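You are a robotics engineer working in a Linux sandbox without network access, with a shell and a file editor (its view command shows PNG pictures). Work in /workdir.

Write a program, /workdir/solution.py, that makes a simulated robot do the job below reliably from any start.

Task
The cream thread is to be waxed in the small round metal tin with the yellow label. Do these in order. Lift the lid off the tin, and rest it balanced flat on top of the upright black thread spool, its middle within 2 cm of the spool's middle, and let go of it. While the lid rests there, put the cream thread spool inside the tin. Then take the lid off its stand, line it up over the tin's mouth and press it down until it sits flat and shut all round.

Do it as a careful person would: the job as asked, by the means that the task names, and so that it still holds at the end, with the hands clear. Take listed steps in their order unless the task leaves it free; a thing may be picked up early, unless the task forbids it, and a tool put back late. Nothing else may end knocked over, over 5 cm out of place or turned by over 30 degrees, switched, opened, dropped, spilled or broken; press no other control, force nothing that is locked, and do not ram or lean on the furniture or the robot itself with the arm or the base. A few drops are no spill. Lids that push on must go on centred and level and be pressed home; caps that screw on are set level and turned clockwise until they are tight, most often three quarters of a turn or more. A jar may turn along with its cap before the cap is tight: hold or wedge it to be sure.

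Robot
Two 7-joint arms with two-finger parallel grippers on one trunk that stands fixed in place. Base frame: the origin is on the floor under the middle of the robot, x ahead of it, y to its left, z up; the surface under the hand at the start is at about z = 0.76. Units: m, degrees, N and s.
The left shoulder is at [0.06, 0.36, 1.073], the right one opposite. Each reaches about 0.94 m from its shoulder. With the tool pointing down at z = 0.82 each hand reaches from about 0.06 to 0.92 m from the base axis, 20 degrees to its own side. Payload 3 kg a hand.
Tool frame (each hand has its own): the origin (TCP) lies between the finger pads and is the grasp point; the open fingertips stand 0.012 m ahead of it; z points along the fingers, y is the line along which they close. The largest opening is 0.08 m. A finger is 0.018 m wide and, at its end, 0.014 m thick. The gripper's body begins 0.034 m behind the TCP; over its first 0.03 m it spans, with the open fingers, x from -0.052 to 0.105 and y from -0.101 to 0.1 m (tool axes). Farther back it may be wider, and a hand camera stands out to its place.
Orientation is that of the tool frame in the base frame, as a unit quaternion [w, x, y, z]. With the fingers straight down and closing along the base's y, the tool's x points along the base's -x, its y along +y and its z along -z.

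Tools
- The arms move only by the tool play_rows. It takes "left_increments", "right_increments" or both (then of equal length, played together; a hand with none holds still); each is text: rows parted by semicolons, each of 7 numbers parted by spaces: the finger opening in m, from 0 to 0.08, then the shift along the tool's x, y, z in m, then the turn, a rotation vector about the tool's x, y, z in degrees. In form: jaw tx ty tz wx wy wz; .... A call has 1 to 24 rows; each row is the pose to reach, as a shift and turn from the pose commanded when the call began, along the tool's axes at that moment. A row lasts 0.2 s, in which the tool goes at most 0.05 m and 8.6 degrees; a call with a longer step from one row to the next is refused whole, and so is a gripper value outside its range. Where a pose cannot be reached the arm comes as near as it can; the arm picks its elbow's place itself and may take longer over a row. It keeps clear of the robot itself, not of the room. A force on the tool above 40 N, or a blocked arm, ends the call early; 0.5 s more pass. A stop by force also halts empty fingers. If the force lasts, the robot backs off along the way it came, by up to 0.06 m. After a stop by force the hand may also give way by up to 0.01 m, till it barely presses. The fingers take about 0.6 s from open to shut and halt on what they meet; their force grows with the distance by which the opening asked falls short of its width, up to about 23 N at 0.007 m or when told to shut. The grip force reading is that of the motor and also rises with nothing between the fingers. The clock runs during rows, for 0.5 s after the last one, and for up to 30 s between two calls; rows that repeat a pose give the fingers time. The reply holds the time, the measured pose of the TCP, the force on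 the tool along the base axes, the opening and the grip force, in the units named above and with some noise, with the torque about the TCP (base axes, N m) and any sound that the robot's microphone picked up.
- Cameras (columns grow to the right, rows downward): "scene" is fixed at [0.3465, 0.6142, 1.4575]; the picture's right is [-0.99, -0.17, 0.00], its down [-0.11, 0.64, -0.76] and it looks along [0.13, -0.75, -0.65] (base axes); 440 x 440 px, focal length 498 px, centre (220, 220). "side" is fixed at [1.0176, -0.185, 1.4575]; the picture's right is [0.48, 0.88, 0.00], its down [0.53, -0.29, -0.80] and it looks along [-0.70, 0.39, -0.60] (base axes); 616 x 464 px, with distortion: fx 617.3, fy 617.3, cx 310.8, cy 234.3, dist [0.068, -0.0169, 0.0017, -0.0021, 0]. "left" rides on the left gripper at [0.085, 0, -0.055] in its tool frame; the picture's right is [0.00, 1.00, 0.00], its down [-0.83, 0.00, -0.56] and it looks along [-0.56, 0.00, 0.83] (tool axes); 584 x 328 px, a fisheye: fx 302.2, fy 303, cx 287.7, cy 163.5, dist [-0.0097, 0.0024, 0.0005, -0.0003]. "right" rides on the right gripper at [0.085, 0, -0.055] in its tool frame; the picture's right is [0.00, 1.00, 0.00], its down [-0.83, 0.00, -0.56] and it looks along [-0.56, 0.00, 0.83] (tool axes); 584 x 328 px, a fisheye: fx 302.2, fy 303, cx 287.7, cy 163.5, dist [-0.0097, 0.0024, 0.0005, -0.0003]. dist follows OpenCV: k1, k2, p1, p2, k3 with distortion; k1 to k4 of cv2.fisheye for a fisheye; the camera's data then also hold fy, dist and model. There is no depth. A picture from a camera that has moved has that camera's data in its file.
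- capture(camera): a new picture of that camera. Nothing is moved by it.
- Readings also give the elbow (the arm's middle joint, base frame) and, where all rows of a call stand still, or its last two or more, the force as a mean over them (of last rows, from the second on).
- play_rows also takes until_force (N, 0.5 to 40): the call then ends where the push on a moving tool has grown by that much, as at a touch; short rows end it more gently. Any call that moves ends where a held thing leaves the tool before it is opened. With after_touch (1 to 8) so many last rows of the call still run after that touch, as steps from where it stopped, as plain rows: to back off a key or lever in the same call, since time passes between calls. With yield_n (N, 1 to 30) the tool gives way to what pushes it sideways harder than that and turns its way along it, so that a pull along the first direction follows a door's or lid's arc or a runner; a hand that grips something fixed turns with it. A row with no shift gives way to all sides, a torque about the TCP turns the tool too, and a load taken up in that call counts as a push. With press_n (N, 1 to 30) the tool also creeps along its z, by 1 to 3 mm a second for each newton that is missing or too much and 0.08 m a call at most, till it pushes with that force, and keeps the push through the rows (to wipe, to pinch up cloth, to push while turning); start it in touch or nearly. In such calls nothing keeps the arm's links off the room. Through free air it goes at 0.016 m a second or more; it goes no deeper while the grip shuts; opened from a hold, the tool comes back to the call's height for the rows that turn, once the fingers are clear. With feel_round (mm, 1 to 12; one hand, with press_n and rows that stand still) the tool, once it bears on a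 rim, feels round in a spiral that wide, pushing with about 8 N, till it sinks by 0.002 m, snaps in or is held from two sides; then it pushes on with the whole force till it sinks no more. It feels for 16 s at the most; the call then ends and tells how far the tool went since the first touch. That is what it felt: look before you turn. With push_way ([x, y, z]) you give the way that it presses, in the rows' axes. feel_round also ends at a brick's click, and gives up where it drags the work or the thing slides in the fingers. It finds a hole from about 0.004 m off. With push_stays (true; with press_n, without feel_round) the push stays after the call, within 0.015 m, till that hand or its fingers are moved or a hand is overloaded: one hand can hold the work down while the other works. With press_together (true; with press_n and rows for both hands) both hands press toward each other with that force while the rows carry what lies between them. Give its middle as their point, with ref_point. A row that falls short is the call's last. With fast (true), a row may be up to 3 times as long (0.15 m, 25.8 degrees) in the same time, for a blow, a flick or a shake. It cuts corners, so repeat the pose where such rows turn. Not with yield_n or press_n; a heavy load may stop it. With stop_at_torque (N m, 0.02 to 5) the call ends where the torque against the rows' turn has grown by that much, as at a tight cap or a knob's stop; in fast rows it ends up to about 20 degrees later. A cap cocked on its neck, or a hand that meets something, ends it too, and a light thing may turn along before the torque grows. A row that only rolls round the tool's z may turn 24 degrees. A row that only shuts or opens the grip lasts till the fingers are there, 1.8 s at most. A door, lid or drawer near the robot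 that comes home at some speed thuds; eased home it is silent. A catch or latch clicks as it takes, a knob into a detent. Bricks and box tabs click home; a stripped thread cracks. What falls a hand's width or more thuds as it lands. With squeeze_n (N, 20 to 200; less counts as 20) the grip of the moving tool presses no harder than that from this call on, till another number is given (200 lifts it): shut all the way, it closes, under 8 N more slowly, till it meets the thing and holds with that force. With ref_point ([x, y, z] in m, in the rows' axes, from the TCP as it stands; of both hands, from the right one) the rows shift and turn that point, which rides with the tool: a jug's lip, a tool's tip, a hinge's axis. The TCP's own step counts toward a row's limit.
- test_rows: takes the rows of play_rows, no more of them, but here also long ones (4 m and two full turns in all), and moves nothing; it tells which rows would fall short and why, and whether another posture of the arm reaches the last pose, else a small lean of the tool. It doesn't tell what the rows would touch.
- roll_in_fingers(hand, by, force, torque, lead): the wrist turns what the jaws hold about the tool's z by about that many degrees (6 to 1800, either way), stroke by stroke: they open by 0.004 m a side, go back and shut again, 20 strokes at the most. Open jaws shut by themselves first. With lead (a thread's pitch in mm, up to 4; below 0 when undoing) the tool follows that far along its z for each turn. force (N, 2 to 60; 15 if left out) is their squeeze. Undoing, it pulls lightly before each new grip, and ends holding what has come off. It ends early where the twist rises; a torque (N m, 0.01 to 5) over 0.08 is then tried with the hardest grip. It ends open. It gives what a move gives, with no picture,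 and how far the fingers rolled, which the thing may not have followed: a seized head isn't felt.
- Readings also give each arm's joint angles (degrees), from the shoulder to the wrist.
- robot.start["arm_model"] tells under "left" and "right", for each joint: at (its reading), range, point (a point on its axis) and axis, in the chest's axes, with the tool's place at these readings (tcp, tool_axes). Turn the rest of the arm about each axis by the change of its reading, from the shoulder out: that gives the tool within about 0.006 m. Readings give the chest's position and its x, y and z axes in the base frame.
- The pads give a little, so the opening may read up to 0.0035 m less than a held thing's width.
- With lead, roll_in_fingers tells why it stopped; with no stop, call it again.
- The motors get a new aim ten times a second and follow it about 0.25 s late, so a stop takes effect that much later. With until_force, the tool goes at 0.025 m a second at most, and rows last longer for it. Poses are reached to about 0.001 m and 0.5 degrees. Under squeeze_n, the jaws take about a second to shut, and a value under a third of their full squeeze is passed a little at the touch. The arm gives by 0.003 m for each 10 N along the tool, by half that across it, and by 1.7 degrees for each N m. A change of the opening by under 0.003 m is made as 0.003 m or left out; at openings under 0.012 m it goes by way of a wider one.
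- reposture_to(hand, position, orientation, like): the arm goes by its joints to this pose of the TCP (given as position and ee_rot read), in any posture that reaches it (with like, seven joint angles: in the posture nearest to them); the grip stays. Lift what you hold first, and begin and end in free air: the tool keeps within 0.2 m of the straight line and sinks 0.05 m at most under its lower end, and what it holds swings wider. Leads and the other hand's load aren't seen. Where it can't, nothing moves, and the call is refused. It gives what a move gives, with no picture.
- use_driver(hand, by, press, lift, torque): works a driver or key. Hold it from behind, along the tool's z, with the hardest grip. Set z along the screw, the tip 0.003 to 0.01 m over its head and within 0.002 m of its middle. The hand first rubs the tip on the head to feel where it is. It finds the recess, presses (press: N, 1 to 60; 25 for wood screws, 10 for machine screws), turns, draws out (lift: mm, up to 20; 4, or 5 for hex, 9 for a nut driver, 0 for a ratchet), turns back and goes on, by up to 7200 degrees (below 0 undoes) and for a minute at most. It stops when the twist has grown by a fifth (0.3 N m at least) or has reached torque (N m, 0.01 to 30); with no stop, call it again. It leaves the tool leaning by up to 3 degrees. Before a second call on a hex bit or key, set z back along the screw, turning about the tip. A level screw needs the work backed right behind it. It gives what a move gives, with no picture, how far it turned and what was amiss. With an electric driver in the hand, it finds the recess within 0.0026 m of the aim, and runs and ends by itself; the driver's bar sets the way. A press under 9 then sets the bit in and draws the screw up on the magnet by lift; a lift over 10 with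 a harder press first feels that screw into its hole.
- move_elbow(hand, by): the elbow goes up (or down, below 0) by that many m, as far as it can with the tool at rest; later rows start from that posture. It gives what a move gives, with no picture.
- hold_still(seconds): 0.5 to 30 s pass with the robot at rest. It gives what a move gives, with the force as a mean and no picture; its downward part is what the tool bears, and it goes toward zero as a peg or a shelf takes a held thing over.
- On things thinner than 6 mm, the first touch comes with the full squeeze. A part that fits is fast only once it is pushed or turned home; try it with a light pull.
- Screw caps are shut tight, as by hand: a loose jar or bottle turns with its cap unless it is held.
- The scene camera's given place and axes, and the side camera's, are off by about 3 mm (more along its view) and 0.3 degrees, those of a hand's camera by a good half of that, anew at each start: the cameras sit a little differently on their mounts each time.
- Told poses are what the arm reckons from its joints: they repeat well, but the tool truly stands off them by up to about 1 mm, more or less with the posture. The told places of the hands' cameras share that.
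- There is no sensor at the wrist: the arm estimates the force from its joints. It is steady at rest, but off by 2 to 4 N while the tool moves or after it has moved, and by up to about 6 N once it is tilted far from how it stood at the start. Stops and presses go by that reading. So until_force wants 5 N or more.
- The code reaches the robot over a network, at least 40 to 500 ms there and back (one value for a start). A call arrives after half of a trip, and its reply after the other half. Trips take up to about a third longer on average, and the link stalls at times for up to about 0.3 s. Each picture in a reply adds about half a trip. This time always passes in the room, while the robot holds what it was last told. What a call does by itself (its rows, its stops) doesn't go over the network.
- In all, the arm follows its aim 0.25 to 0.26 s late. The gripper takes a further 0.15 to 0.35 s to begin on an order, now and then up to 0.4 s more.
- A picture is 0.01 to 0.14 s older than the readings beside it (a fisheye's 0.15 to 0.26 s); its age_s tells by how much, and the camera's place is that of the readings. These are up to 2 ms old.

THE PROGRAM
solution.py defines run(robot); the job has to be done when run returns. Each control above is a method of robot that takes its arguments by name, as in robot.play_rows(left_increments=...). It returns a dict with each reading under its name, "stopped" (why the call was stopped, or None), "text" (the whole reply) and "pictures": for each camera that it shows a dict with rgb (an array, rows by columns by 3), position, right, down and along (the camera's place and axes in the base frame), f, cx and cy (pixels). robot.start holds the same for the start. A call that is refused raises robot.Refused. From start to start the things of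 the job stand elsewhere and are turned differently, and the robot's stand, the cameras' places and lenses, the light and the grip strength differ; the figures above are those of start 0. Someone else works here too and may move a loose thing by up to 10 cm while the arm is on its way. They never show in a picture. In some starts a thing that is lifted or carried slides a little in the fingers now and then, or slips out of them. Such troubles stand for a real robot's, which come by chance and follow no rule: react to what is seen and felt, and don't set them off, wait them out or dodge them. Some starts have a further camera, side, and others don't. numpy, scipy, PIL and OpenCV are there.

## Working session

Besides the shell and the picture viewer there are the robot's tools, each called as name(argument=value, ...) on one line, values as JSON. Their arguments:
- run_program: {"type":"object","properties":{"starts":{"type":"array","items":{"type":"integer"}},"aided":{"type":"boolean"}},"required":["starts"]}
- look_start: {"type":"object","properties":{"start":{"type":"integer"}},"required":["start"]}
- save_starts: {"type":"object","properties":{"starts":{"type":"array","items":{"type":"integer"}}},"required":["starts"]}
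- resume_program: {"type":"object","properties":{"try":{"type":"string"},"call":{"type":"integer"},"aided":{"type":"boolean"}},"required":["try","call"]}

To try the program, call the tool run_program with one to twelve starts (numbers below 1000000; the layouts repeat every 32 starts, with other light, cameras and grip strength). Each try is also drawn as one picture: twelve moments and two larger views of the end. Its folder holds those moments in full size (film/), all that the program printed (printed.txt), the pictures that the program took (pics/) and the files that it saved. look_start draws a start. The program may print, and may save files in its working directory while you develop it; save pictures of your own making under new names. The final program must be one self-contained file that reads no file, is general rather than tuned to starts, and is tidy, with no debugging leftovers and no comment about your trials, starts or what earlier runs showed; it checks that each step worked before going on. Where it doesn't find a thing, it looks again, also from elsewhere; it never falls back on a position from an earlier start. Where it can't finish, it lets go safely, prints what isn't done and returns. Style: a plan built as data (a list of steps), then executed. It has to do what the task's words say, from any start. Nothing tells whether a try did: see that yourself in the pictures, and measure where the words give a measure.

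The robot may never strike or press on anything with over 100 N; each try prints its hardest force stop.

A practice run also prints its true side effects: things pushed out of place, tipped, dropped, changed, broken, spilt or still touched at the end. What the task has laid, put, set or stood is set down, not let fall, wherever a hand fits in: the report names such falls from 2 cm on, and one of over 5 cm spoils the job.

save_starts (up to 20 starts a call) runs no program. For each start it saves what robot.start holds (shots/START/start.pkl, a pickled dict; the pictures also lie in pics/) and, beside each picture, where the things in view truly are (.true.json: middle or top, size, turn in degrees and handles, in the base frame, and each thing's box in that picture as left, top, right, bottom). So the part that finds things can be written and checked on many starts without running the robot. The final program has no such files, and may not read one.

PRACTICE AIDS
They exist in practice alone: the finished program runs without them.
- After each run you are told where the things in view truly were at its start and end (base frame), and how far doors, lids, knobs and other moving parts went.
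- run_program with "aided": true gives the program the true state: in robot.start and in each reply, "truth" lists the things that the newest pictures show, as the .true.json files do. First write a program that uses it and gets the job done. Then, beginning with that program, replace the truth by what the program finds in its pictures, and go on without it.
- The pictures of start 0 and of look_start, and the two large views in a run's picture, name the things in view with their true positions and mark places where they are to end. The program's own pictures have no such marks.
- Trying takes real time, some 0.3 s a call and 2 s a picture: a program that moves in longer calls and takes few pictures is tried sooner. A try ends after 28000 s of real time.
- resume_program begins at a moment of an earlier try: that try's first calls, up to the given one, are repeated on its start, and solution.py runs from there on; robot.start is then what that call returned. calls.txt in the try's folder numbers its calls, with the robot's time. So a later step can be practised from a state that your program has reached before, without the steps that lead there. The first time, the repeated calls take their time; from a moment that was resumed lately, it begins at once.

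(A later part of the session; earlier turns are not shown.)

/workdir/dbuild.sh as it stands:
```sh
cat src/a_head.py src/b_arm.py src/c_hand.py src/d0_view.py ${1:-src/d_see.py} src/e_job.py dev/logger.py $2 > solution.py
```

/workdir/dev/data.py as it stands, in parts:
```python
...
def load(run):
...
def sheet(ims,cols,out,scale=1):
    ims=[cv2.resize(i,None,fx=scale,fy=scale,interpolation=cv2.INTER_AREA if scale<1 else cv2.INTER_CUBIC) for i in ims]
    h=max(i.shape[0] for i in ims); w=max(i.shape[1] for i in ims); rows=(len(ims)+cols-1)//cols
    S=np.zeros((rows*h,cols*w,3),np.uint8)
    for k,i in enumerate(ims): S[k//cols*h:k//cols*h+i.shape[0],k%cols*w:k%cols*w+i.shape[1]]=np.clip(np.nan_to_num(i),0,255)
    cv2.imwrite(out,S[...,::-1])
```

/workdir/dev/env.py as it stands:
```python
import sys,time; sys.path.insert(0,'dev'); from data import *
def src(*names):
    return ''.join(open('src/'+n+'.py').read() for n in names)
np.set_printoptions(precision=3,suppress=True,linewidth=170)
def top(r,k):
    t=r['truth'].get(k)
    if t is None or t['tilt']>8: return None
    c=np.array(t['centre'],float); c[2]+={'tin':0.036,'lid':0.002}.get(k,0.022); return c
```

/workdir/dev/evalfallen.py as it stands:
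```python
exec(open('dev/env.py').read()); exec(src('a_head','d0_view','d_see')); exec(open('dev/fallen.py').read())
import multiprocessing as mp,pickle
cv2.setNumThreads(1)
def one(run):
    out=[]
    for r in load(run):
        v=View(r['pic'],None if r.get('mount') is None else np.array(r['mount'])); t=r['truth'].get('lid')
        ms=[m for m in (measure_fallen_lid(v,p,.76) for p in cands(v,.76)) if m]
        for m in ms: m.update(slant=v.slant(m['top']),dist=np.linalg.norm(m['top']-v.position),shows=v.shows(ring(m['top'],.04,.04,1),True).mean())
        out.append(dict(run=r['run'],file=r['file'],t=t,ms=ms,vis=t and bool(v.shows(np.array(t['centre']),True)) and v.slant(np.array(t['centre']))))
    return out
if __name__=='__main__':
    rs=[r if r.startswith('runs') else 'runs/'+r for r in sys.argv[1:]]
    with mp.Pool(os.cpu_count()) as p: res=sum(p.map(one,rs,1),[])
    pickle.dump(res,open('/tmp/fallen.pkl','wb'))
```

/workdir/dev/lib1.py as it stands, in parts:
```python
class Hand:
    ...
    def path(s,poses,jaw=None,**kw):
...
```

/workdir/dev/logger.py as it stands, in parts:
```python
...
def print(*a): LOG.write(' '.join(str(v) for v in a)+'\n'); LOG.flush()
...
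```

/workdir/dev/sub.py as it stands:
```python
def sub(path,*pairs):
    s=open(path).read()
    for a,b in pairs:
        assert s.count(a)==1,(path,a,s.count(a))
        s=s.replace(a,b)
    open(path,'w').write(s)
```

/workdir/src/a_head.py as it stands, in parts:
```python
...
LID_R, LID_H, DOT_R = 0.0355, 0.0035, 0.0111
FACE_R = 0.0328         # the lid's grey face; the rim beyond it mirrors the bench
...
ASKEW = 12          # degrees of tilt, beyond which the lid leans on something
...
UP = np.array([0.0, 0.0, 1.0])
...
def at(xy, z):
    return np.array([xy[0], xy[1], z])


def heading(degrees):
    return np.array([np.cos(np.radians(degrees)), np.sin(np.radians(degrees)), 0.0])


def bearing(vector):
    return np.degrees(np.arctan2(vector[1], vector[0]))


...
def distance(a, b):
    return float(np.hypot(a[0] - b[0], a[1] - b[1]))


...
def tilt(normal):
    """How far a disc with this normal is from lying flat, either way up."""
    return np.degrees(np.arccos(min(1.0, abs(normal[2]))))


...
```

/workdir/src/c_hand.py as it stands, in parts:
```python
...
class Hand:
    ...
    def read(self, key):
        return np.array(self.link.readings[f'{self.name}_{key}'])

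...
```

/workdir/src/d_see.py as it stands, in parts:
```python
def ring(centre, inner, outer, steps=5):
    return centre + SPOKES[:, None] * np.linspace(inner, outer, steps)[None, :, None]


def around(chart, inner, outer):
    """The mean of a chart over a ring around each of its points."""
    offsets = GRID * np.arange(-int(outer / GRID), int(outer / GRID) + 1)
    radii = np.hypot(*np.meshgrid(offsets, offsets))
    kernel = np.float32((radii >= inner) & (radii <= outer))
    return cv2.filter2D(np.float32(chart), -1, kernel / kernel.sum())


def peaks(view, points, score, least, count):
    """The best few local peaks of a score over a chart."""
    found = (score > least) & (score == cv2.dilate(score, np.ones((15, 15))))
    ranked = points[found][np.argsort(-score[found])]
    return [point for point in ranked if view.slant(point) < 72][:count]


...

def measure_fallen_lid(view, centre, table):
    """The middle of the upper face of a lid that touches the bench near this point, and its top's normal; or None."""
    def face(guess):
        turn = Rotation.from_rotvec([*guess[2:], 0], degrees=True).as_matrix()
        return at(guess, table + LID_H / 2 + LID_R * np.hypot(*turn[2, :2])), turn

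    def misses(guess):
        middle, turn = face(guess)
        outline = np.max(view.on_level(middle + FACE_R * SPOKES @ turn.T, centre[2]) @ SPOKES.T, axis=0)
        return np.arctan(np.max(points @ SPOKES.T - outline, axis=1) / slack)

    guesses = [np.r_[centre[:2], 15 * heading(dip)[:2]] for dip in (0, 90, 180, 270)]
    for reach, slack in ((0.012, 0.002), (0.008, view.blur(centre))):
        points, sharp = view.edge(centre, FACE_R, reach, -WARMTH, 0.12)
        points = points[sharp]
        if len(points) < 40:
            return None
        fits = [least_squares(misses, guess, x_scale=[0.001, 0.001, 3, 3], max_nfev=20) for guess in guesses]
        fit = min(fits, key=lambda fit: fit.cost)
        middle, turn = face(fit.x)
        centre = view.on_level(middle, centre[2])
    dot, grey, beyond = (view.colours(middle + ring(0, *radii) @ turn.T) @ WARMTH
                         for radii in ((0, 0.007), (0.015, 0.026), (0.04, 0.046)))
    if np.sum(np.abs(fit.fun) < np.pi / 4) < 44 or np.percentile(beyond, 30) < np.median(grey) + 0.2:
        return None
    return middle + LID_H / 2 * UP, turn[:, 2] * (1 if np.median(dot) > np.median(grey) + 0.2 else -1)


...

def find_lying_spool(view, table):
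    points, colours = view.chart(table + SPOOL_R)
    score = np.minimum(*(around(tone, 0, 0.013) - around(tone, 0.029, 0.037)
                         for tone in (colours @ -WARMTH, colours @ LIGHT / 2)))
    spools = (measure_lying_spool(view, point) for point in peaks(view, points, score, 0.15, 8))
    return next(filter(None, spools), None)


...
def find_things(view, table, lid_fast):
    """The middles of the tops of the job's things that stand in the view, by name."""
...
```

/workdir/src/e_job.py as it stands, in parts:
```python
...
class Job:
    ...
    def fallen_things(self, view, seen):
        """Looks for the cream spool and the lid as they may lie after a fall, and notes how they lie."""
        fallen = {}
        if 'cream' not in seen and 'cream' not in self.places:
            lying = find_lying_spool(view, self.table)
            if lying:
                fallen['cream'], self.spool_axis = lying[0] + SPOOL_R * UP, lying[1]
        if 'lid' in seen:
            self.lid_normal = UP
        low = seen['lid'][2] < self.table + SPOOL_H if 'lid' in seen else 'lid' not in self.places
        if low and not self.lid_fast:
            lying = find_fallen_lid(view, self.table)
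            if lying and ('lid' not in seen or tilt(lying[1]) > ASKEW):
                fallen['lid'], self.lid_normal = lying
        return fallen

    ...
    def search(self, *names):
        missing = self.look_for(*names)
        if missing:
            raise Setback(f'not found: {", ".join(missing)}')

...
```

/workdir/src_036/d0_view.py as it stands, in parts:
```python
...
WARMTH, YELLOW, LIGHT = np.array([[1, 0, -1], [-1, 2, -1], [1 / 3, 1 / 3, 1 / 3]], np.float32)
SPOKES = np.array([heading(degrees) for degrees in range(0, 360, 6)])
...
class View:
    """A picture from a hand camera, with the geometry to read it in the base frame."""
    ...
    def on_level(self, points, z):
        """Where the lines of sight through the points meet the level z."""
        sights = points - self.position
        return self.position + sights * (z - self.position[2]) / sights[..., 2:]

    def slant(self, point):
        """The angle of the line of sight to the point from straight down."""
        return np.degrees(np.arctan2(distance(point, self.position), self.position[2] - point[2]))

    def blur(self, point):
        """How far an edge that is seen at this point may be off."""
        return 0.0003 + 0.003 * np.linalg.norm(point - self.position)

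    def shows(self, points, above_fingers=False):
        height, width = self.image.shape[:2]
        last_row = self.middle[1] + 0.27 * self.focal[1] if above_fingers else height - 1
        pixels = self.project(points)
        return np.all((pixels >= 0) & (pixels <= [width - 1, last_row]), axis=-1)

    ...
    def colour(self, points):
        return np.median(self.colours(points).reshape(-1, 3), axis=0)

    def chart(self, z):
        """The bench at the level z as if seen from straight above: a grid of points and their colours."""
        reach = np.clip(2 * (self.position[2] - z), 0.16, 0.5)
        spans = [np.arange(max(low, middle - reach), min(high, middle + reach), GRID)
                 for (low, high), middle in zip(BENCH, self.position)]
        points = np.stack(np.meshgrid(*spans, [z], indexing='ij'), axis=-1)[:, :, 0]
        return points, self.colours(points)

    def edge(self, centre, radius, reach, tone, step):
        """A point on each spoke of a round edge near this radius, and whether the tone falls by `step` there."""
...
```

View /workdir/m.png

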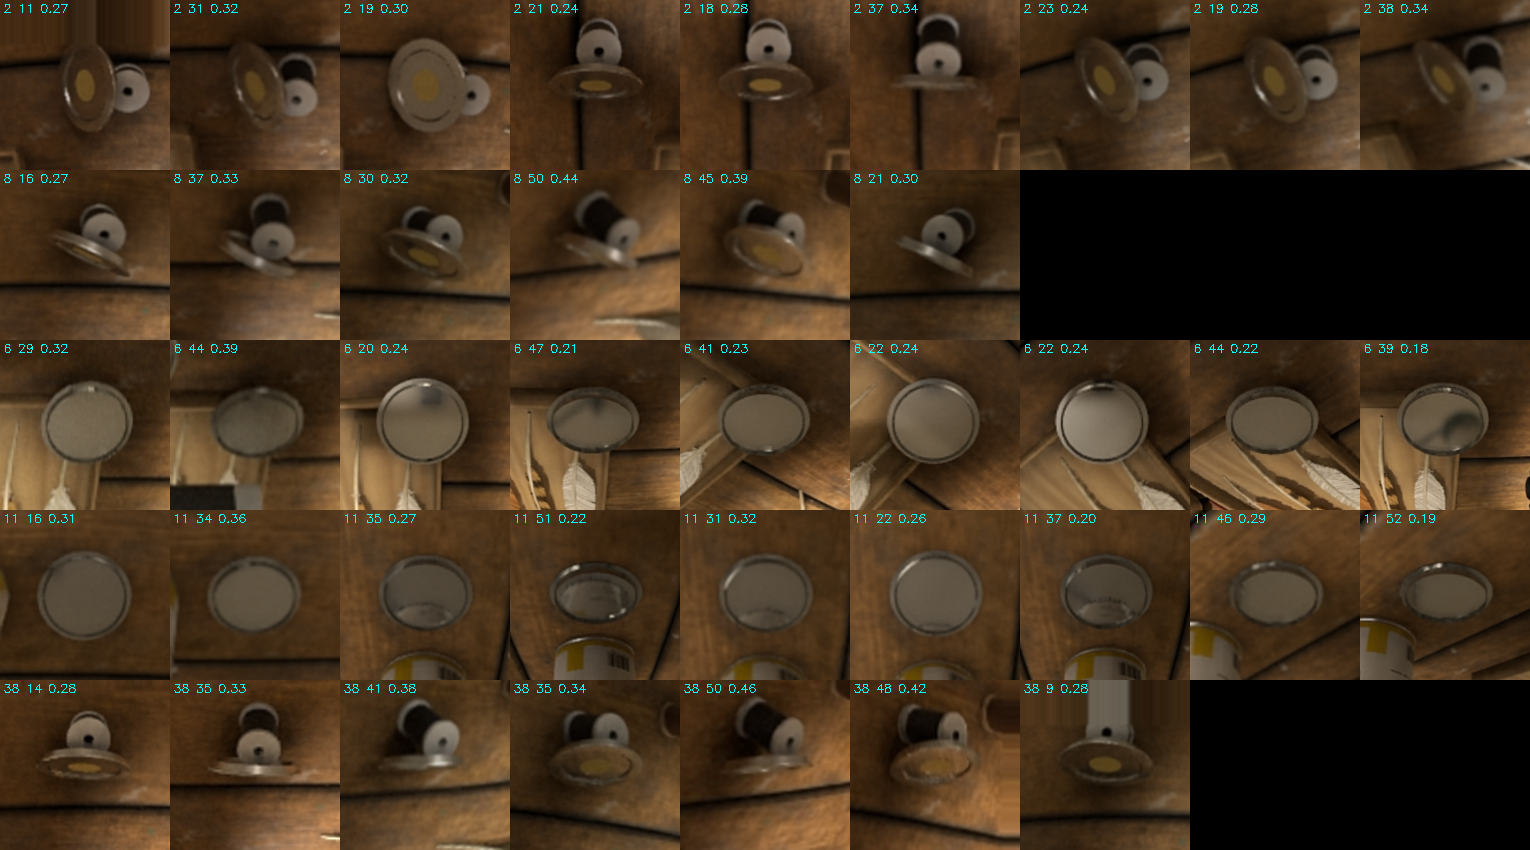

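```bash
cd /workdir && cat > dev/fallen.py <<'E'
def fit_lid(view, centre, table, radius, tone, lean):
    def pose(guess):
        if len(guess) == 3:
            return guess, np.eye(3)
        turn = Rotation.from_rotvec([*guess[2:], 0], degrees=True).as_matrix()
        return at(guess, table + LID_H / 2 + LID_R * np.hypot(*turn[2, :2])), turn

    def misses(guess):
        middle, turn = pose(guess)
        outline = np.max(view.on_level(middle + radius * SPOKES @ turn.T, centre[2]) @ SPOKES.T, axis=0)
        return np.arctan(np.max(points @ SPOKES.T - outline, axis=1) / slack)

    start = view.on_level(centre, table + LID_R * np.sin(np.radians(lean)))
    guesses = [centre] + [np.r_[start[:2], lean * heading(dip)[:2]] for dip in range(0, 360, 90)]
    for reach, slack in ((0.004 + radius / 4, 0.002), (0.004 + radius / 8, view.blur(centre) * SL)):
        points, sharp = view.edge(centre, radius, reach, tone, 0.12)
        points = points[sharp]
        if len(points) < 40:
            return None
        fits = [least_squares(misses, guess, x_scale=np.where(np.abs(guess) < 2, 0.001, 3) if 0 else [0.001, 0.001, *([0.003] if len(guess) == 3 else [3, 3])], max_nfev=20) for guess in guesses]
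        guesses = [fit.x for fit in fits]
        fit = min(fits, key=lambda fit: fit.cost * len(fit.x))
        centre = view.on_level(pose(fit.x)[0], centre[2])
    middle, turn = pose(fit.x)
    count = np.sum(np.abs(fit.fun) < np.pi / 4)
    def band(a, b, n=5):
        return view.colours(middle + ring(0, a, b, n) @ turn.T)
    return dict(top=middle, tilt=tilt(turn[:,2]), dip=bearing(turn[:,2]), count=count, dot=band(0,.007), face=band(0.015, 0.026), out=band(0.04, 0.046), wood=view.wood, kind='F' if radius>.02 else 'D',
        costs=[(round(f.cost,1),round(tilt(pose(f.x)[1][:,2])),round(bearing(pose(f.x)[1][:,2]))) for f in fits], face_on=np.degrees(np.arccos(abs(turn[:,2]@(middle-view.position))/np.linalg.norm(middle-view.position))))
SL=1

def allfits(view, table):
    points, colours = view.chart(table + 0.012)
    grey = np.clip((view.wood - colours) @ WARMTH, 0, 0.7); yellow = colours @ YELLOW
    score = around(grey, 0.018, 0.03) - around(grey, 0.037, 0.044)
    out = [fit_lid(view, p, table, FACE_R, -WARMTH, 15) for p in peaks(view, points, score, 0.15, 4) if view.slant(p) < 55]
    score = around(yellow, 0, 0.005) - around(yellow, 0.014, 0.02)
    out += [fit_lid(view, p, table, DOT_R, YELLOW, 50) for p in peaks(view, points, score, 0.15, 4) if view.slant(p) < 55]
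    return [m for m in out if m]
E
sed -i 's/ms=\[m for m in (measure_fallen_lid.*/ms=allfits(v,.76) if not(t and t["centre"][2]>.8 and len(out)%4) else []/; s/t=t,ms=ms/t=t,black=r["truth"].get("black"),ms=ms/' dev/evalfallen.py
cat > dev/showfallen.py <<'E'
exec(open('dev/env.py').read()); exec(src('a_head','d0_view','d_see'))
import pickle
res=pickle.load(open('/tmp/fallen.pkl','rb'))
def feats(m):
    med=lambda k,t:np.median(m[k]@t)
    return '%s n%2d tilt%3.0f dip%4.0f sl%2.0f on%2.0f d%.2f out%.2f dotW%.2f dotY%.2f Y90 %.2f'%(m['kind'],m['count'],m['tilt'],m['dip'],m['slant'],m['face_on'],m['dist'],np.percentile(m['out']@WARMTH,30)-med('face',WARMTH),med('dot',WARMTH)-med('face',WARMTH),med('dot',YELLOW)-med('face',YELLOW),med('dot',YELLOW)-np.percentile(m['face']@YELLOW,90))
seen=set()
if __name__=='__main__':
  for r in res:
    t=r['t']; good=[m for m in r['ms'] if t and np.linalg.norm(m['top']-t['centre'])<.04]
    if t and t['tilt']>10 and t['centre'][2]<.8 and r['vis'] and r['vis']<55 and re.search(sys.argv[1],r['run']):
        key=(r['run'],round(r['vis']/2))
        if key not in seen: print(r['run'][2:].replace('start',''),t['tilt'],'sl%.0f'%r['vis'],'dip%.0f'%bearing(np.array(t['centre'])-r['black']['centre']) if r['black'] and t['tilt']<90 else '',*[str(((m['top']-t['centre'])*1000).round().astype(int))+feats(m)+(str(m['costs']) if len(sys.argv)>3 else '') for m in good if m['count']>=40][:2])
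        seen.add(key)
    r['bad']=[m for m in r['ms'] if not any(m is g for g in good)]
  bad=sorted(((m['count'],r['file'][5:],m) for r in res for m in r['bad']),key=lambda x:-x[0])
  for c,f,m in bad[:int(sys.argv[2])]: print('BAD',f,m['top'],feats(m))
E
export OMP_NUM_THREADS=1 OPENBLAS_NUM_THREADS=1; time python dev/evalfallen.py 033_start36 034_start37 035_start19 035_start65 035_start10 034_start38 037_start2 037_start6 037_start8 037_start11; python dev/showfallen.py '38|7_start2|start8|start6$' 20
```

```text
4_38 60 sl15 dip-8
4_38 60 sl35 dip-8
4_38 60 sl42 dip-8
4_38 60 sl51 dip-8
4_38 60 sl49 dip-8
4_38 60 sl9 dip-8
4_38 60 sl9 dip-8
7_2 49 sl11 dip-92
7_2 49 sl32 dip-92
7_2 49 sl19 dip-92 [1 0 0]F n45 tilt 48 dip -92 sl19 on34 d0.30 out0.34 dotW0.53 dotY0.37 Y90 0.35
7_2 49 sl22 dip-92
7_2 49 sl18 dip-92
7_2 49 sl38 dip-92
7_2 49 sl24 dip-92
7_2 49 sl34 dip-92 [0 1 1]D n56 tilt 49 dip -92 sl34 on16 d0.18 out0.37 dotW0.53 dotY0.37 Y90 0.35
7_2 49 sl39 dip-92 [0 1 0]F n42 tilt 47 dip -93 sl39 on 8 d0.35 out0.42 dotW0.57 dotY0.41 Y90 0.38
7_2 49 sl46 dip-92
7_2 49 sl44 dip-92 [-4 -1  1]D n50 tilt 49 dip -90 sl44 on49 d0.20 out0.18 dotW0.60 dotY0.40 Y90 0.38
7_2 49 sl35 dip-92 [-3  4 -5]F n43 tilt 37 dip-173 sl35 on26 d0.19 out0.24 dotW0.53 dotY0.35 Y90 0.34 [ 0  1 -5]D n60 tilt 37 dip-179 sl35 on28 d0.19 out0.23 dotW0.54 dotY0.37 Y90 0.35
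7_6 180 sl30  [0 2 1]F n49 tilt  0 dip   0 sl30 on30 d0.32 out0.38 dotW0.01 dotY0.01 Y90 -0.01
7_6 180 sl44  [  8   4 -11]F n46 tilt  0 dip   0 sl44 on44 d0.40 out0.37 dotW0.01 dotY-0.00 Y90 -0.04
7_6 180 sl20  [ 0 -2 -3]F n50 tilt  0 dip   0 sl20 on20 d0.24 out0.35 dotW0.01 dotY0.00 Y90 -0.01
7_6 180 sl19  [ 0 -2 -3]F n53 tilt  0 dip   0 sl19 on19 d0.26 out0.39 dotW0.03 dotY-0.00 Y90 -0.02
7_6 180 sl47  [ 0 -2 -2]F n41 tilt  0 dip   0 sl47 on47 d0.22 out0.39 dotW0.01 dotY-0.01 Y90 -0.03
7_6 180 sl41 
7_6 180 sl23  [ 0 -1 -2]F n59 tilt  0 dip   0 sl23 on23 d0.25 out0.46 dotW0.00 dotY-0.01 Y90 -0.03
7_6 180 sl39  [ 0 -1 -2]F n42 tilt  0 dip   0 sl39 on39 d0.18 out0.36 dotW-0.01 dotY0.00 Y90 -0.04
7_6 180 sl36 
7_6 180 sl38  [  8   2 -12]F n46 tilt  0 dip   0 sl37 on37 d0.36 out0.41 dotW0.02 dotY0.01 Y90 -0.03
7_6 180 sl46 
7_6 180 sl24  [0 2 2]F n59 tilt  0 dip   0 sl24 on24 d0.25 out0.69 dotW-0.00 dotY0.00 Y90 -0.02
7_6 180 sl34 
7_8 69 sl17 dip-32
7_8 69 sl37 dip-32
7_8 69 sl30 dip-32
7_8 69 sl51 dip-32
7_8 69 sl45 dip-32
7_8 69 sl21 dip-32
BAD 035_start19/pics/273_left.png [ 0.688 -0.045  0.785] D n59 tilt 41 dip-125 sl49 on51 d0.43 out-0.46 dotW1.65 dotY1.61 Y90 1.43
BAD 035_start65/pics/213_left.png [ 0.348 -0.181  0.797] D n58 tilt 86 dip -58 sl42 on56 d0.36 out-0.01 dotW1.65 dotY1.66 Y90 1.49
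BAD 035_start65/pics/269_left.png [ 0.348 -0.181  0.797] D n58 tilt 85 dip 122 sl42 on55 d0.36 out-0.03 dotW1.59 dotY1.64 Y90 1.50
BAD 034_start38/pics/292_right.png [0.43  0.041 0.783] D n58 tilt 36 dip-152 sl50 on38 d0.45 out-0.06 dotW1.75 dotY1.71 Y90 1.34
BAD 033_start36/pics/451_left.png [0.411 0.046 0.797] D n57 tilt 83 dip -43 sl43 on53 d0.37 out0.00 dotW1.69 dotY1.61 Y90 1.40
BAD 034_start38/pics/237_right.png [0.388 0.026 0.797] D n57 tilt 86 dip-110 sl50 on40 d0.42 out-0.12 dotW1.90 dotY1.93 Y90 1.38
BAD 034_start38/pics/237_right.png [0.43  0.04  0.783] D n57 tilt 37 dip-155 sl50 on40 d0.45 out-0.07 dotW1.74 dotY1.69 Y90 1.38
BAD 034_start38/pics/402_right.png [0.43  0.04  0.783] D n57 tilt 38 dip-154 sl50 on40 d0.45 out-0.06 dotW1.76 dotY1.68 Y90 1.31
BAD 033_start36/pics/196_left.png [0.407 0.027 0.788] D n56 tilt 47 dip -54 sl28 on64 d0.31 out-0.03 dotW1.61 dotY1.53 Y90 1.42
BAD 034_start37/pics/341_left.png [ 0.441 -0.065  0.796] D n56 tilt 75 dip 170 sl54 on66 d0.46 out0.00 dotW1.13 dotY0.98 Y90 0.89
BAD 035_start19/pics/329_left.png [ 0.687 -0.045  0.785] D n56 tilt 42 dip-130 sl49 on48 d0.43 out-0.45 dotW1.74 dotY1.73 Y90 1.57
BAD 035_start65/pics/183_left.png [ 0.765 -0.511  0.574] D n56 tilt  0 dip   0 sl52 on52 d0.70 out-0.13 dotW-0.77 dotY0.52 Y90 0.42
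BAD 033_start36/pics/006_left.png [0.398 0.033 0.797] D n55 tilt 86 dip 145 sl31 on58 d0.32 out-0.40 dotW1.83 dotY1.76 Y90 1.62
BAD 034_start37/pics/229_left.png [ 0.441 -0.063  0.796] D n55 tilt 77 dip  27 sl54 on67 d0.46 out0.00 dotW1.13 dotY1.02 Y90 0.90
BAD 035_start10/pics/312_left.png [ 0.297 -0.036  0.786] D n55 tilt 44 dip -28 sl22 on64 d0.32 out0.03 dotW1.68 dotY1.62 Y90 1.45
BAD 035_start10/pics/422_left.png [ 0.294 -0.033  0.797] D n55 tilt 84 dip 144 sl21 on64 d0.30 out0.09 dotW1.62 dotY1.57 Y90 1.41
BAD 034_start38/pics/164_right.png [ 0.575 -0.375  0.794] D n55 tilt 64 dip-161 sl51 on66 d0.41 out-0.23 dotW-0.75 dotY0.48 Y90 -0.10
BAD 034_start38/pics/180_right.png [0.43  0.041 0.783] D n55 tilt 37 dip-154 sl50 on39 d0.45 out-0.07 dotW1.74 dotY1.70 Y90 1.28
BAD 034_start38/pics/305_right.png [0.43  0.044 0.779] D n55 tilt 29 dip-127 sl52 on31 d0.44 out-0.16 dotW1.79 dotY1.69 Y90 1.22
BAD 034_start38/pics/348_right.png [0.429 0.038 0.784] D n55 tilt 40 dip-156 sl50 on41 d0.44 out-0.08 dotW1.78 dotY1.71 Y90 1.38
real	0m54.491s
user	1m33.768s
sys	0m2.865s
```

```bash
cd /workdir && cat > /tmp/t.py <<'E'
exec(open('dev/env.py').read()); exec(src('a_head','d0_view','d_see'))
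ims=[]
for run,want in [('037_start2',(11,32,22)),('037_start8',(17,30,45)),('034_start38',(9,35,49))]:
    want=list(want)
    for r in load('runs/'+run):
        t=r['truth'].get('lid')
        if not t or t['tilt']<10: continue
        v=View(r['pic'],None if r.get('mount') is None else np.array(r['mount'])); c=np.array(t['centre'])
        b=np.array(r['truth']['black']['centre']) if 'black' in r['truth'] else None
        if b is None or not v.shows(c,True) or round(v.slant(c)) not in want: continue
        n=np.sin(np.radians(t['tilt']))*heading(bearing(c-b))+np.cos(np.radians(t['tilt']))*UP
        on=np.degrees(np.arccos(n@(v.position-c)/np.linalg.norm(v.position-c)))
        if on>75: continue
        want.remove(round(v.slant(c)))
        g=np.linspace(-.045,.045,170); P=c+np.stack(np.meshgrid(g,g,[0.0],indexing='ij'),-1)[:,:,0]; C=v.colours(P)
        row=[np.clip(np.exp(C)*1.6,0,255)]
        for tone in (YELLOW,WARMTH,LIGHT):
            x=C@tone; row.append(np.repeat((128+(x-np.median(x))*200)[...,None],3,2))
        u=np.cross(n,UP); u/=np.linalg.norm(u); T=np.array([u,np.cross(n,u),n])
        print(run,round(v.slant(c)),round(on),[(v.colour(c+ring(0,0,.006)@T)-v.colour(c+ring(0,.016,.026)@T))@tone for tone in (YELLOW,WARMTH,LIGHT)],(v.colour(c+ring(0,0,.006)@T)-v.wood)@YELLOW)
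        ims+=row
sheet(ims,8,'m.png')
E
python /tmp/t.py
```

```text
037_start2 11 55 [np.float32(0.3382206), np.float32(0.18104267), np.float32(0.4551123)] 0.34646273
037_start2 32 60 [np.float32(0.31012845), np.float32(0.2471478), np.float32(0.3170464)] 0.34389257
037_start2 22 71 [np.float32(0.3340125), np.float32(0.18671417), np.float32(0.47143644)] 0.44316983
037_start8 30 67 [np.float32(0.34565496), np.float32(0.33479643), np.float32(0.21114954)] 0.3982122
037_start8 45 62 [np.float32(0.3795135), np.float32(0.4271829), np.float32(0.049522795)] 0.38862085
034_start38 49 66 [np.float32(0.2865677), np.float32(0.37537956), np.float32(0.008065544)] 0.3014331
034_start38 9 63 [np.float32(0.3817029), np.float32(0.29586506), np.float32(0.4638409)] 0.4540422
```

View /workdir/m.png

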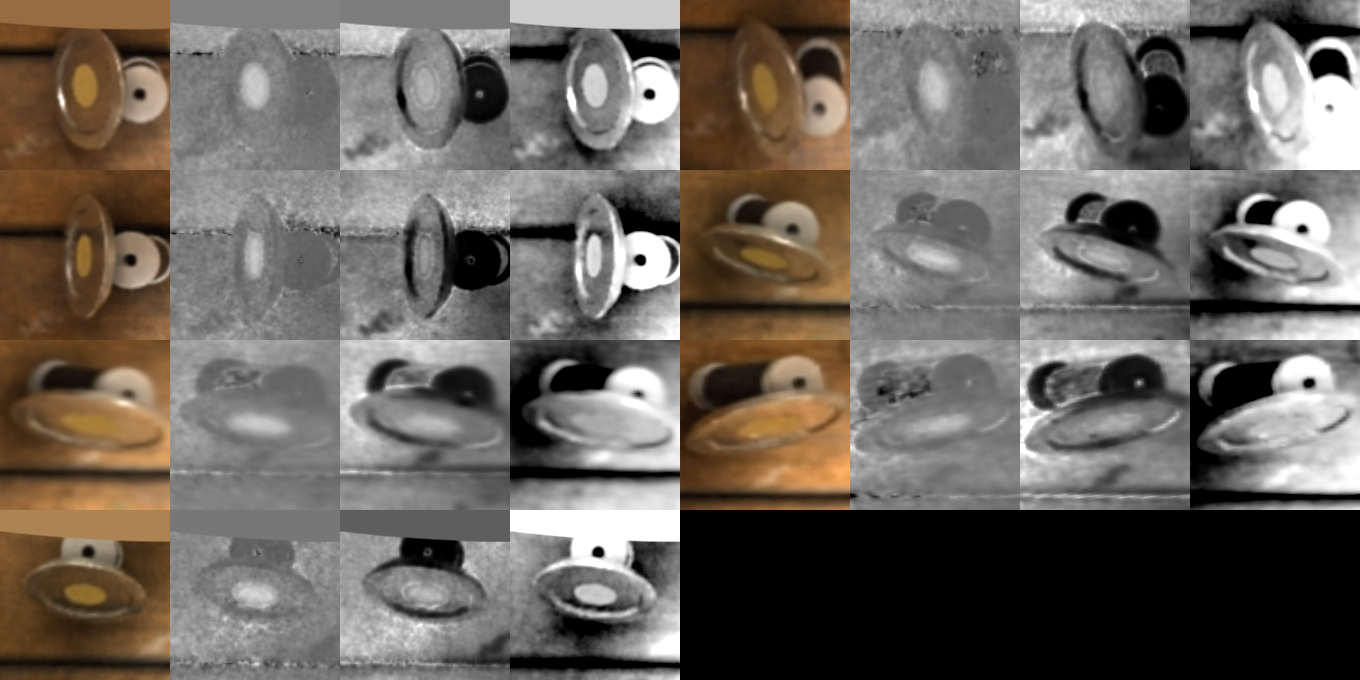

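```bash
cd /workdir && python - <<'E'
exec(open('dev/sub.py').read())
sub('dev/fallen.py',("view.edge(centre, radius, reach, tone, 0.12)","view.edge(centre, radius, reach, tone, 0.12 if radius>.02 else 0.05)"),
("((0.004 + radius / 4, 0.002), (0.004 + radius / 8, view.blur(centre) * SL))","((0.006 + radius / 6, 0.002), (0.008, view.blur(centre) * SL))"),
("""    score = around(yellow, 0, 0.005) - around(yellow, 0.014, 0.02)
    out += [fit_lid(view, p, table, DOT_R, YELLOW, 50)""","""    yellow = np.clip(yellow - view.wood @ YELLOW, -0.1, 0.4) * (colours @ LIGHT > view.wood @ LIGHT - 0.5)
    score = around(yellow, 0, 0.005) - around(yellow, 0.014, 0.02)
    out += [fit_lid(view, p, table, DOT_R, YELLOW + (WARMTH + LIGHT) / 2, 50)"""),("for p in peaks(view, points, score, 0.15, 4) if view.slant(p) < 55]\n    return","for p in peaks(view, points, score, 0.15, 6) if view.slant(p) < 55]\n    return"))
sub('dev/showfallen.py',("if not any(m is g for g in good)]","if not any(m is g for g in good) and (m['kind']=='F' or .2<np.median(m['dot']@YELLOW)-np.median(m['face']@YELLOW)<.6 and np.median(m['dot']@WARMTH)>np.median(m['face']@WARMTH))]"))
E
export OMP_NUM_THREADS=1 OPENBLAS_NUM_THREADS=1; time python dev/evalfallen.py 033_start36 034_start37 035_start19 035_start65 035_start10 034_start38 037_start2 037_start6 037_start8 037_start11; python dev/showfallen.py '38|7_start2|start8' 16 1
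```

```text
4_38 60 sl15 dip-8 [0 0 5]D n52 tilt 89 dip 176 sl15 on74 d0.27 out-0.06 dotW0.19 dotY0.31 Y90 0.23[(np.float64(25.9), 0, 0), (np.float64(24.0), 26, 23), (np.float64(10.9), 58, -4), (np.float64(24.0), 27, 26), (np.float64(10.8), 89, 176)]
4_38 60 sl35 dip-8
4_38 60 sl42 dip-8
4_38 60 sl51 dip-8
4_38 60 sl49 dip-8
4_38 60 sl9 dip-8 [-1  0  2]D n60 tilt 64 dip 166 sl 9 on61 d0.28 out0.03 dotW0.29 dotY0.40 Y90 0.32[(np.float64(23.4), 0, 0), (np.float64(1.5), 59, -5), (np.float64(1.5), 59, -5), (np.float64(1.5), 64, 166), (np.float64(1.5), 64, 166)]
4_38 60 sl9 dip-8 [0 1 2]D n60 tilt 64 dip 167 sl 9 on62 d0.28 out0.03 dotW0.29 dotY0.41 Y90 0.34[(np.float64(24.0), 0, 0), (np.float64(1.0), 59, -4), (np.float64(1.0), 59, -4), (np.float64(0.9), 64, 167), (np.float64(0.9), 64, 167)]
7_2 49 sl11 dip-92 [0 0 0]D n53 tilt 48 dip -92 sl11 on55 d0.27 out-0.04 dotW0.21 dotY0.38 Y90 0.32[(np.float64(25.9), 0, 0), (np.float64(7.7), 48, -92), (np.float64(7.7), 63, 101), (np.float64(7.7), 63, 101), (np.float64(23.1), 31, -163)]
7_2 49 sl32 dip-92 [-4  1  8]D n53 tilt 78 dip 120 sl32 on60 d0.31 out-0.08 dotW0.24 dotY0.35 Y90 0.28[(np.float64(25.1), 0, 0), (np.float64(8.0), 48, -93), (np.float64(7.9), 78, 120), (np.float64(7.9), 78, 120), (np.float64(8.0), 48, -93)]
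7_2 49 sl19 dip-92 [1 0 0]F n45 tilt 48 dip -92 sl19 on34 d0.30 out0.34 dotW0.53 dotY0.37 Y90 0.35[(np.float64(24.2), 0, 0), (np.float64(6.4), 48, -92), (np.float64(11.2), 22, 141), (np.float64(11.2), 22, 141), (np.float64(11.2), 22, 141)] [0 0 1]D n60 tilt 51 dip -92 sl19 on36 d0.30 out0.35 dotW0.53 dotY0.37 Y90 0.35[(np.float64(9.8), 0, 0), (np.float64(0.9), 51, -92), (np.float64(0.9), 51, -92), (np.float64(1.3), 25, 138), (np.float64(1.3), 25, 138)]
7_2 49 sl22 dip-92 [0 3 9]D n57 tilt 87 dip  89 sl22 on71 d0.23 out0.07 dotW0.22 dotY0.38 Y90 0.30[(np.float64(28.8), 0, 0), (np.float64(4.9), 48, -92), (np.float64(4.9), 48, -92), (np.float64(4.9), 87, 89), (np.float64(4.9), 48, -92)]
7_2 49 sl18 dip-92 [0 3 9]D n56 tilt 86 dip  89 sl18 on68 d0.27 out0.07 dotW0.23 dotY0.38 Y90 0.31[(np.float64(27.0), 0, 0), (np.float64(4.9), 48, -92), (np.float64(4.9), 48, -92), (np.float64(4.8), 86, 89), (np.float64(4.9), 48, -92)]
7_2 49 sl38 dip-92
7_2 49 sl24 dip-92 [-4  0  0]D n55 tilt 49 dip -91 sl23 on59 d0.23 out-0.07 dotW0.22 dotY0.36 Y90 0.30[(np.float64(26.5), 0, 0), (np.float64(5.6), 49, -91), (np.float64(23.7), 35, -142), (np.float64(6.6), 75, 112), (np.float64(23.7), 35, -142)]
7_2 49 sl34 dip-92 [0 1 0]D n60 tilt 49 dip -93 sl34 on15 d0.18 out0.37 dotW0.53 dotY0.37 Y90 0.35[(np.float64(15.5), 0, 0), (np.float64(1.1), 49, -93), (np.float64(1.1), 49, -93), (np.float64(1.1), 49, -93), (np.float64(1.1), 49, -93)]
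7_2 49 sl39 dip-92 [0 1 0]F n42 tilt 47 dip -93 sl39 on 8 d0.35 out0.42 dotW0.57 dotY0.41 Y90 0.38[(np.float64(12.3), 0, 0), (np.float64(0.8), 47, -93), (np.float64(0.8), 47, -93), (np.float64(0.8), 47, -93), (np.float64(0.8), 47, -93)] [0 0 1]D n60 tilt 49 dip -92 sl39 on10 d0.35 out0.42 dotW0.57 dotY0.41 Y90 0.38[(np.float64(12.7), 0, 0), (np.float64(0.7), 49, -92), (np.float64(0.7), 49, -92), (np.float64(0.7), 49, -92), (np.float64(0.7), 49, -92)]
7_2 49 sl46 dip-92 [-2 -2  0]D n60 tilt 47 dip  94 sl46 on24 d0.20 out0.27 dotW0.54 dotY0.38 Y90 0.36[(np.float64(28.0), 0, 0), (np.float64(1.7), 46, -87), (np.float64(1.7), 46, -87), (np.float64(1.7), 47, 94), (np.float64(1.9), 47, -153)]
7_2 49 sl44 dip-92 [-4 -1  1]D n59 tilt 49 dip -90 sl44 on49 d0.20 out0.18 dotW0.60 dotY0.40 Y90 0.38[(np.float64(31.9), 0, 0), (np.float64(2.1), 49, -90), (np.float64(4.7), 74, -29), (np.float64(4.7), 74, 150), (np.float64(4.7), 74, 150)]
7_2 49 sl35 dip-92 [-3  4 -5]F n43 tilt 37 dip-173 sl35 on26 d0.19 out0.24 dotW0.53 dotY0.35 Y90 0.34[(np.float64(24.1), 0, 0), (np.float64(16.8), 12, -150), (np.float64(16.8), 12, -150), (np.float64(7.6), 37, -173), (np.float64(16.8), 12, -150)] [ 0  1 -5]D n60 tilt 37 dip-179 sl35 on28 d0.19 out0.23 dotW0.54 dotY0.37 Y90 0.35[(np.float64(22.8), 0, 0), (np.float64(3.0), 51, -89), (np.float64(3.0), 51, -89), (np.float64(0.7), 37, -179), (np.float64(0.7), 37, -179)]
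7_8 69 sl17 dip-32
7_8 69 sl37 dip-32
7_8 69 sl30 dip-32 [ 2 -2  1]D n51 tilt 69 dip -27 sl30 on69 d0.32 out-0.09 dotW0.31 dotY0.39 Y90 0.30[(np.float64(25.0), 0, 0), (np.float64(10.2), 69, -27), (np.float64(10.2), 69, -27), (np.float64(23.8), 36, -127), (np.float64(10.2), 76, 175)]
7_8 69 sl51 dip-32
7_8 69 sl45 dip-32 [-1  1  2]D n47 tilt 76 dip-168 sl46 on63 d0.39 out-0.15 dotW0.34 dotY0.36 Y90 0.32[(np.float64(25.3), 0, 0), (np.float64(12.2), 67, -28), (np.float64(12.2), 67, -28), (np.float64(26.2), 87, 79), (np.float64(12.2), 76, -168)]
7_8 69 sl21 dip-32
BAD 037_start2/pics/303_right.png [1.293 0.129 0.339] D n60 tilt  0 dip   0 sl54 on54 d1.21 out-0.17 dotW0.58 dotY0.32 Y90 0.27
BAD 037_start2/pics/308_left.png [ 0.316 -0.086  0.797] D n59 tilt 83 dip -19 sl51 on77 d0.33 out-0.22 dotW0.39 dotY0.47 Y90 0.24
BAD 037_start6/pics/217_right.png [0.373 0.072 0.795] D n58 tilt 69 dip-154 sl24 on77 d0.29 out-0.11 dotW0.17 dotY0.35 Y90 0.27
BAD 035_start10/pics/476_left.png [ 0.329 -0.018  0.794] D n57 tilt 65 dip-104 sl24 on76 d0.31 out-0.26 dotW0.49 dotY0.53 Y90 0.41
BAD 034_start38/pics/134_right.png [0.38  0.106 0.784] D n57 tilt 39 dip -49 sl41 on80 d0.36 out0.17 dotW0.35 dotY0.37 Y90 0.18
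BAD 037_start2/pics/197_right.png [ 0.314 -0.089  0.797] D n57 tilt 80 dip 161 sl51 on76 d0.33 out-0.03 dotW0.63 dotY0.48 Y90 0.28
BAD 037_start2/pics/205_right.png [ 0.314 -0.087  0.797] D n57 tilt 80 dip 163 sl46 on77 d0.33 out-0.28 dotW0.43 dotY0.43 Y90 0.21
BAD 037_start6/pics/239_right.png [0.373 0.072 0.795] D n57 tilt 70 dip  26 sl25 on77 d0.29 out-0.10 dotW0.38 dotY0.52 Y90 0.46
BAD 033_start36/pics/006_left.png [ 0.483 -0.005  0.776] D n56 tilt 24 dip  95 sl41 on39 d0.40 out-0.20 dotW0.52 dotY0.38 Y90 0.34
BAD 034_start37/pics/373_left.png [ 0.44  -0.073  0.797] D n56 tilt 87 dip  44 sl28 on77 d0.30 out-0.04 dotW0.31 dotY0.26 Y90 0.16
BAD 037_start2/pics/200_right.png [ 0.315 -0.084  0.797] D n56 tilt 88 dip -28 sl50 on77 d0.36 out-0.09 dotW0.57 dotY0.46 Y90 0.29
BAD 037_start2/pics/210_right.png [ 0.314 -0.085  0.797] D n56 tilt 86 dip   5 sl45 on77 d0.36 out-0.26 dotW0.29 dotY0.34 Y90 0.12
BAD 034_start37/pics/262_left.png [ 0.383 -0.09   0.795] D n55 tilt 71 dip 172 sl29 on77 d0.31 out-0.06 dotW0.21 dotY0.27 Y90 0.22
BAD 034_start37/pics/428_left.png [ 0.384 -0.084  0.796] D n55 tilt 76 dip   2 sl28 on77 d0.31 out-0.24 dotW0.06 dotY0.23 Y90 0.17
BAD 035_start65/pics/269_left.png [ 0.369 -0.168  0.793] D n55 tilt 61 dip -90 sl40 on79 d0.36 out0.03 dotW0.32 dotY0.33 Y90 0.14
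BAD 037_start2/pics/174_left.png [ 0.291 -0.053  0.79 ] D n55 tilt 54 dip  85 sl50 on80 d0.41 out-0.02 dotW0.25 dotY0.32 Y90 0.12
real	1m20.192s
user	2m7.548s
sys	0m2.689s
```

```bash
cd /workdir && python - <<'E'
s=open('src/d_see.py').read()
a=s.index('def measure_fallen_lid'); b=s.index('def find_lying_spool')
new='''def fit_lid(view, centre, table, radius, tone, step, tilts):
    """The middle and the axes of a disc on the lid whose outline is seen near this point; or None.

    The lid either lies flat at any height, or touches the bench with about one of these tilts (rotation vectors).
    """
    def pose(guess):
        if len(guess) == 3:
            return guess, np.eye(3)
        turn = Rotation.from_rotvec([*guess[2:], 0]).as_matrix()
        return at(guess, table + LID_H / 2 + LID_R * np.hypot(*turn[2, :2])), turn

    def misses(guess):
        middle, turn = pose(guess)
        outline = np.max(view.on_level(middle + radius * SPOKES @ turn.T, centre[2]) @ SPOKES.T, axis=0)
        return np.arctan(np.max(points @ SPOKES.T - outline, axis=1) / slack)

    guesses = [centre] + [np.r_[centre[:2], turn[:2]] for turn in tilts]
    for reach, slack in ((0.006 + radius / 6, 0.002), (0.008, view.blur(centre))):
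        points, sharp = view.edge(centre, radius, reach, tone, step)
        points = points[sharp]
        if len(points) < 40:
            return None
        fits = [least_squares(misses, guess, x_scale=[0.001, 0.001] + ([0.003] if len(guess) == 3 else [0.05, 0.05]),
                              max_nfev=20) for guess in guesses]
        best, guesses = min(fits, key=lambda fit: fit.cost * len(fit.x)), [fit.x for fit in fits]
        centre = view.on_level(pose(best.x)[0], centre[2])
    return pose(best.x) if np.sum(np.abs(best.fun) < np.pi / 4) >= 42 else None


def lid_colours(view, middle, turn):
    """The colours of the lid's dot and of its surroundings, less that of its face."""
    dot, face, beyond = (view.colours(middle + ring(0, *radii) @ turn.T).reshape(-1, 3)
                         for radii in ((0, 0.007), (0.015, 0.026), (0.04, 0.046)))
    return np.median(dot, axis=0) - np.median(face, axis=0), beyond - np.median(face, axis=0)


def find_fallen_lid(view, table):
    """The middle of a lid that lies low, either way up, and its top's normal; or None. It shows as a grey disc."""
    points, colours = view.chart(table + 0.01)
    grey = np.clip((view.wood - colours) @ WARMTH, 0, 0.7)
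    for point in peaks(view, points, around(grey, 0.018, 0.03) - around(grey, 0.037, 0.044), 0.15, 4):
        pose = view.slant(point) < 50 and fit_lid(view, point, table, FACE_R, -WARMTH, 0.12, 0.25 * SPOKES[::15])
        if pose and tilt(pose[1][:, 2]) < 35 and -0.01 < pose[0][2] - table < 0.032:
            dot, beyond = lid_colours(view, *pose)
            if np.percentile(beyond @ WARMTH, 30) > 0.2:
                middle = view.on_level(pose[0], table + LID_H) if pose[0][2] < table + 0.008 else pose[0] + 0.002 * UP
                return middle, pose[1][:, 2] * (1 if dot @ YELLOW > 0.15 else -1)
    return None


def find_leaning_lid(view, table, spool):
    """The middle of a lid that leans on this spool, and its top's normal; or None. Only its dot stands out then."""
    points, colours = view.chart(table + 0.03)
    yellow = np.clip((colours - view.wood) @ YELLOW, -0.1, 0.4) * ((colours - view.wood) @ LIGHT > -0.5)
    near = np.linalg.norm(points[..., :2] - spool[:2], axis=2) < 0.045
    for point in peaks(view, points, near * (around(yellow, 0, 0.005) - around(yellow, 0.014, 0.02)), 0.15, 2):
        away = bearing(point - spool)
        pose = fit_lid(view, point, table, DOT_R, YELLOW + (WARMTH + LIGHT) / 2, 0.05, [heading(away + 90)])
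        if pose and tilt(pose[1][:, 2]) > 35 and pose[1][:, 2] @ heading(away) > 0.5:
            if 0.2 < lid_colours(view, *pose)[0] @ YELLOW < 0.6:
                return pose[0], pose[1][:, 2]
    return None


'''
open('src/d_see.py','w').write(s[:a]+new+s[b:])
exec(open('dev/sub.py').read())
sub('src/e_job.py',("""            lying = find_fallen_lid(view, self.table)
""","""            spools = [place for name, place in {**self.places, **seen}.items() if name in ('black', 'cream', 'brown')]
            leaning = (find_leaning_lid(view, self.table, spool) for spool in spools)
            lying = next(filter(None, leaning), None) or find_fallen_lid(view, self.table)
"""))
E
cat > dev/evalfallen.py <<'E'
exec(open('dev/env.py').read()); exec(src('a_head','d0_view','d_see'))
import multiprocessing as mp,pickle
cv2.setNumThreads(1)
def one(run):
    out=[]; last=None
    for k,r in enumerate(load(run)):
        v=View(r['pic'],None if r.get('mount') is None else np.array(r['mount'])); t=r['truth'].get('lid')
        if r['carry'] or (t and t['centre'][2]>.8 and k%3): continue
        if any(np.linalg.norm(v.position-o['cam'])<.01 and o['t']==t for o in out): continue
        sp=[np.array(r['truth'][n]['centre']) for n in ('black','cream','brown') if n in r['truth'] and not ('tin' in r['truth'] and distance(r['truth'][n]['centre'],r['truth']['tin']['centre'])<.03)]
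        t0=time.time(); m=next(filter(None,(find_leaning_lid(v,.76,s) for s in sp)),None); kind='D'
        if not m: m=find_fallen_lid(v,.76); kind='F'
        out.append(dict(run=r['run'],file=r['file'],cam=v.position,t=t,m=m,kind=kind,dt=time.time()-t0,dot='lid' in find_things(v,.76,r['fast']),vis=t and bool(v.shows(np.array(t['centre']),True)) and v.slant(np.array(t['centre']))))
    return out
if __name__=='__main__':
    rs=[r if r.startswith('runs') else 'runs/'+r for r in sys.argv[1:]]
    with mp.Pool(os.cpu_count()) as p: res=p.map(one,rs,1)
    for R in res:
        o=[]
        for r in R:
            t,m=r['t'],r['m']; low=t and t['centre'][2]<.8
            if m and not(low and np.linalg.norm(m[0]-t['centre'])<.03): o.append('BAD(%s %s %s t%.0f dot%d)'%(os.path.basename(r['file']),r['kind'],m[0],tilt(m[1]),r['dot']))
            elif low and r['vis'] and r['vis']<50: o.append('%d@%.0f:'%(t['tilt'],r['vis'])+('d' if r['dot'] else '')+('-' if not m else '%s%.0f/%.0f%s'%(r['kind'],np.degrees(np.arccos(m[1][2])),np.linalg.norm((m[0]-t['centre'])*1000-[0,0,2]),'>%.0f'%bearing(m[1]*m[1][2]) if tilt(m[1])>ASKEW else '')))
        print(R[0]['run'],'%.2fs'%max(r['dt'] for r in R),*o)
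E
export OMP_NUM_THREADS=1 OPENBLAS_NUM_THREADS=1; time python dev/evalfallen.py 033_start36 034_start37 035_start19 035_start65 035_start10 034_start38 runs/037_*
```

```text
033_start36 0.81s 180@42:F180/2 180@38:F180/2 180@21:F180/1 180@45:F180/2 180@36:F180/1 180@43:F176/2 180@33:F180/1
034_start37 0.44s 180@32:F180/1 180@41:F177/3 180@32:- 180@8:F174/1 180@37:- 180@24:F180/4 180@37:F180/1
035_start19 0.75s 180@34:F174/2 180@40:F180/2 180@39:F175/3
035_start65 0.53s 180@15:F180/1 180@11:F180/1 180@17:F180/1 180@13:F180/1 180@37:F180/1 180@22:F180/2
035_start10 0.41s 161@20:F162/2>-173 161@37:F159/7>-160 161@26:F160/3>-177 161@15:F159/4>-162 161@41:F161/4>164 161@42:F161/4>167
034_start38 0.62s 60@15:D58/3>-4 60@35:- 60@42:- 60@36:D57/3>-2 60@49:- 60@9:D59/2>-5
037_start0 0.49s 180@19:F180/2 180@35:F180/3 180@22:F180/1 180@37:F180/1
037_start1 0.36s 180@21:F179/1 180@37:F174/3 180@22:F180/1 180@46:- 180@39:F180/1 180@21:F180/1 180@22:F180/1 180@44:F180/3 180@38:F180/2
037_start11 0.42s 180@17:F180/1 180@35:F180/1 180@35:F175/2 180@47:- 180@47:F180/1 180@32:F180/1 180@22:F180/1 180@37:F180/1 180@47:F180/2 180@48:F178/1
037_start13 0.34s 180@19:- 180@31:F180/1 180@13:F180/1 180@22:F180/1 180@37:F180/1 0@16:dF0/1 0@35:dF0/1 0@21:dF0/1 0@37:dF0/2
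037_start14 0.36s 180@24:F180/1 180@39:F175/3 180@22:F180/1 180@37:F180/1
037_start2 0.38s 49@11:D48/2>-92 49@32:D48/2>-93 49@19:dD51/1>-93 49@22:D48/2>-91 49@21:D48/2>-91 49@21:D48/2>-93 49@18:D48/2>-92 49@38:- 49@24:D48/4>-91 49@23:D48/4>-92 49@22:D49/4>-92 49@19:D48/3>-92 49@39:D48/5>-92 49@22:- 49@38:D51/1>-90 49@34:D49/2>-93 49@34:D50/1>-91 49@20:D48/2>-94 49@39:dD48/2>-93 49@23:D49/3>-93 49@22:dD52/3>-91 49@46:D46/4>-87 49@40:D36/8>-74 49@22:D50/2>-92 49@23:D50/3>-90 49@44:D49/5>-90 49@39:D46/4>-85 49@35:D51/4>-88 49@35:D47/3>-83 49@21:dD51/3>-88 49@40:D47/4>-93
037_start3 0.38s 180@6:- 180@27:F180/2 180@22:F180/1 180@37:F180/1
037_start5 0.46s 0@31:dF0/1 0@39:dF0/1 0@22:dF0/3 0@46:F0/3 0@40:dF0/3 0@22:dF0/2 0@21:dF0/3 0@43:dF0/3 0@37:dF0/2
037_start6 0.76s 180@30:F180/2 180@44:F180/14 180@20:F180/4 180@20:F180/4 180@19:F180/3 180@47:- 180@41:- 180@23:F180/3 180@22:- 180@45:- 180@39:F180/3 180@36:- 180@36:F180/3 180@22:F180/3 180@40:F180/23 180@22:F180/2 180@21:F180/3 180@21:F180/2 180@19:F180/2 180@38:F180/12 180@24:F180/3 180@38:F180/2 180@34:- 180@35:F180/2
037_start7 0.57s 180@25:F180/2 180@22:F180/1 180@37:F180/1 0@45:dF0/3 0@43:dF0/2 0@21:dF0/1 0@37:dF0/1
037_start8 0.40s 69@17:- 69@37:- 69@30:D69/3>-27 69@45:D67/3>-29 69@21:-
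037_start9 0.37s 180@16:- 180@29:F180/1 180@22:F180/1 180@37:F180/1
real	1m57.585s
user	3m2.556s
sys	0m8.879s
```

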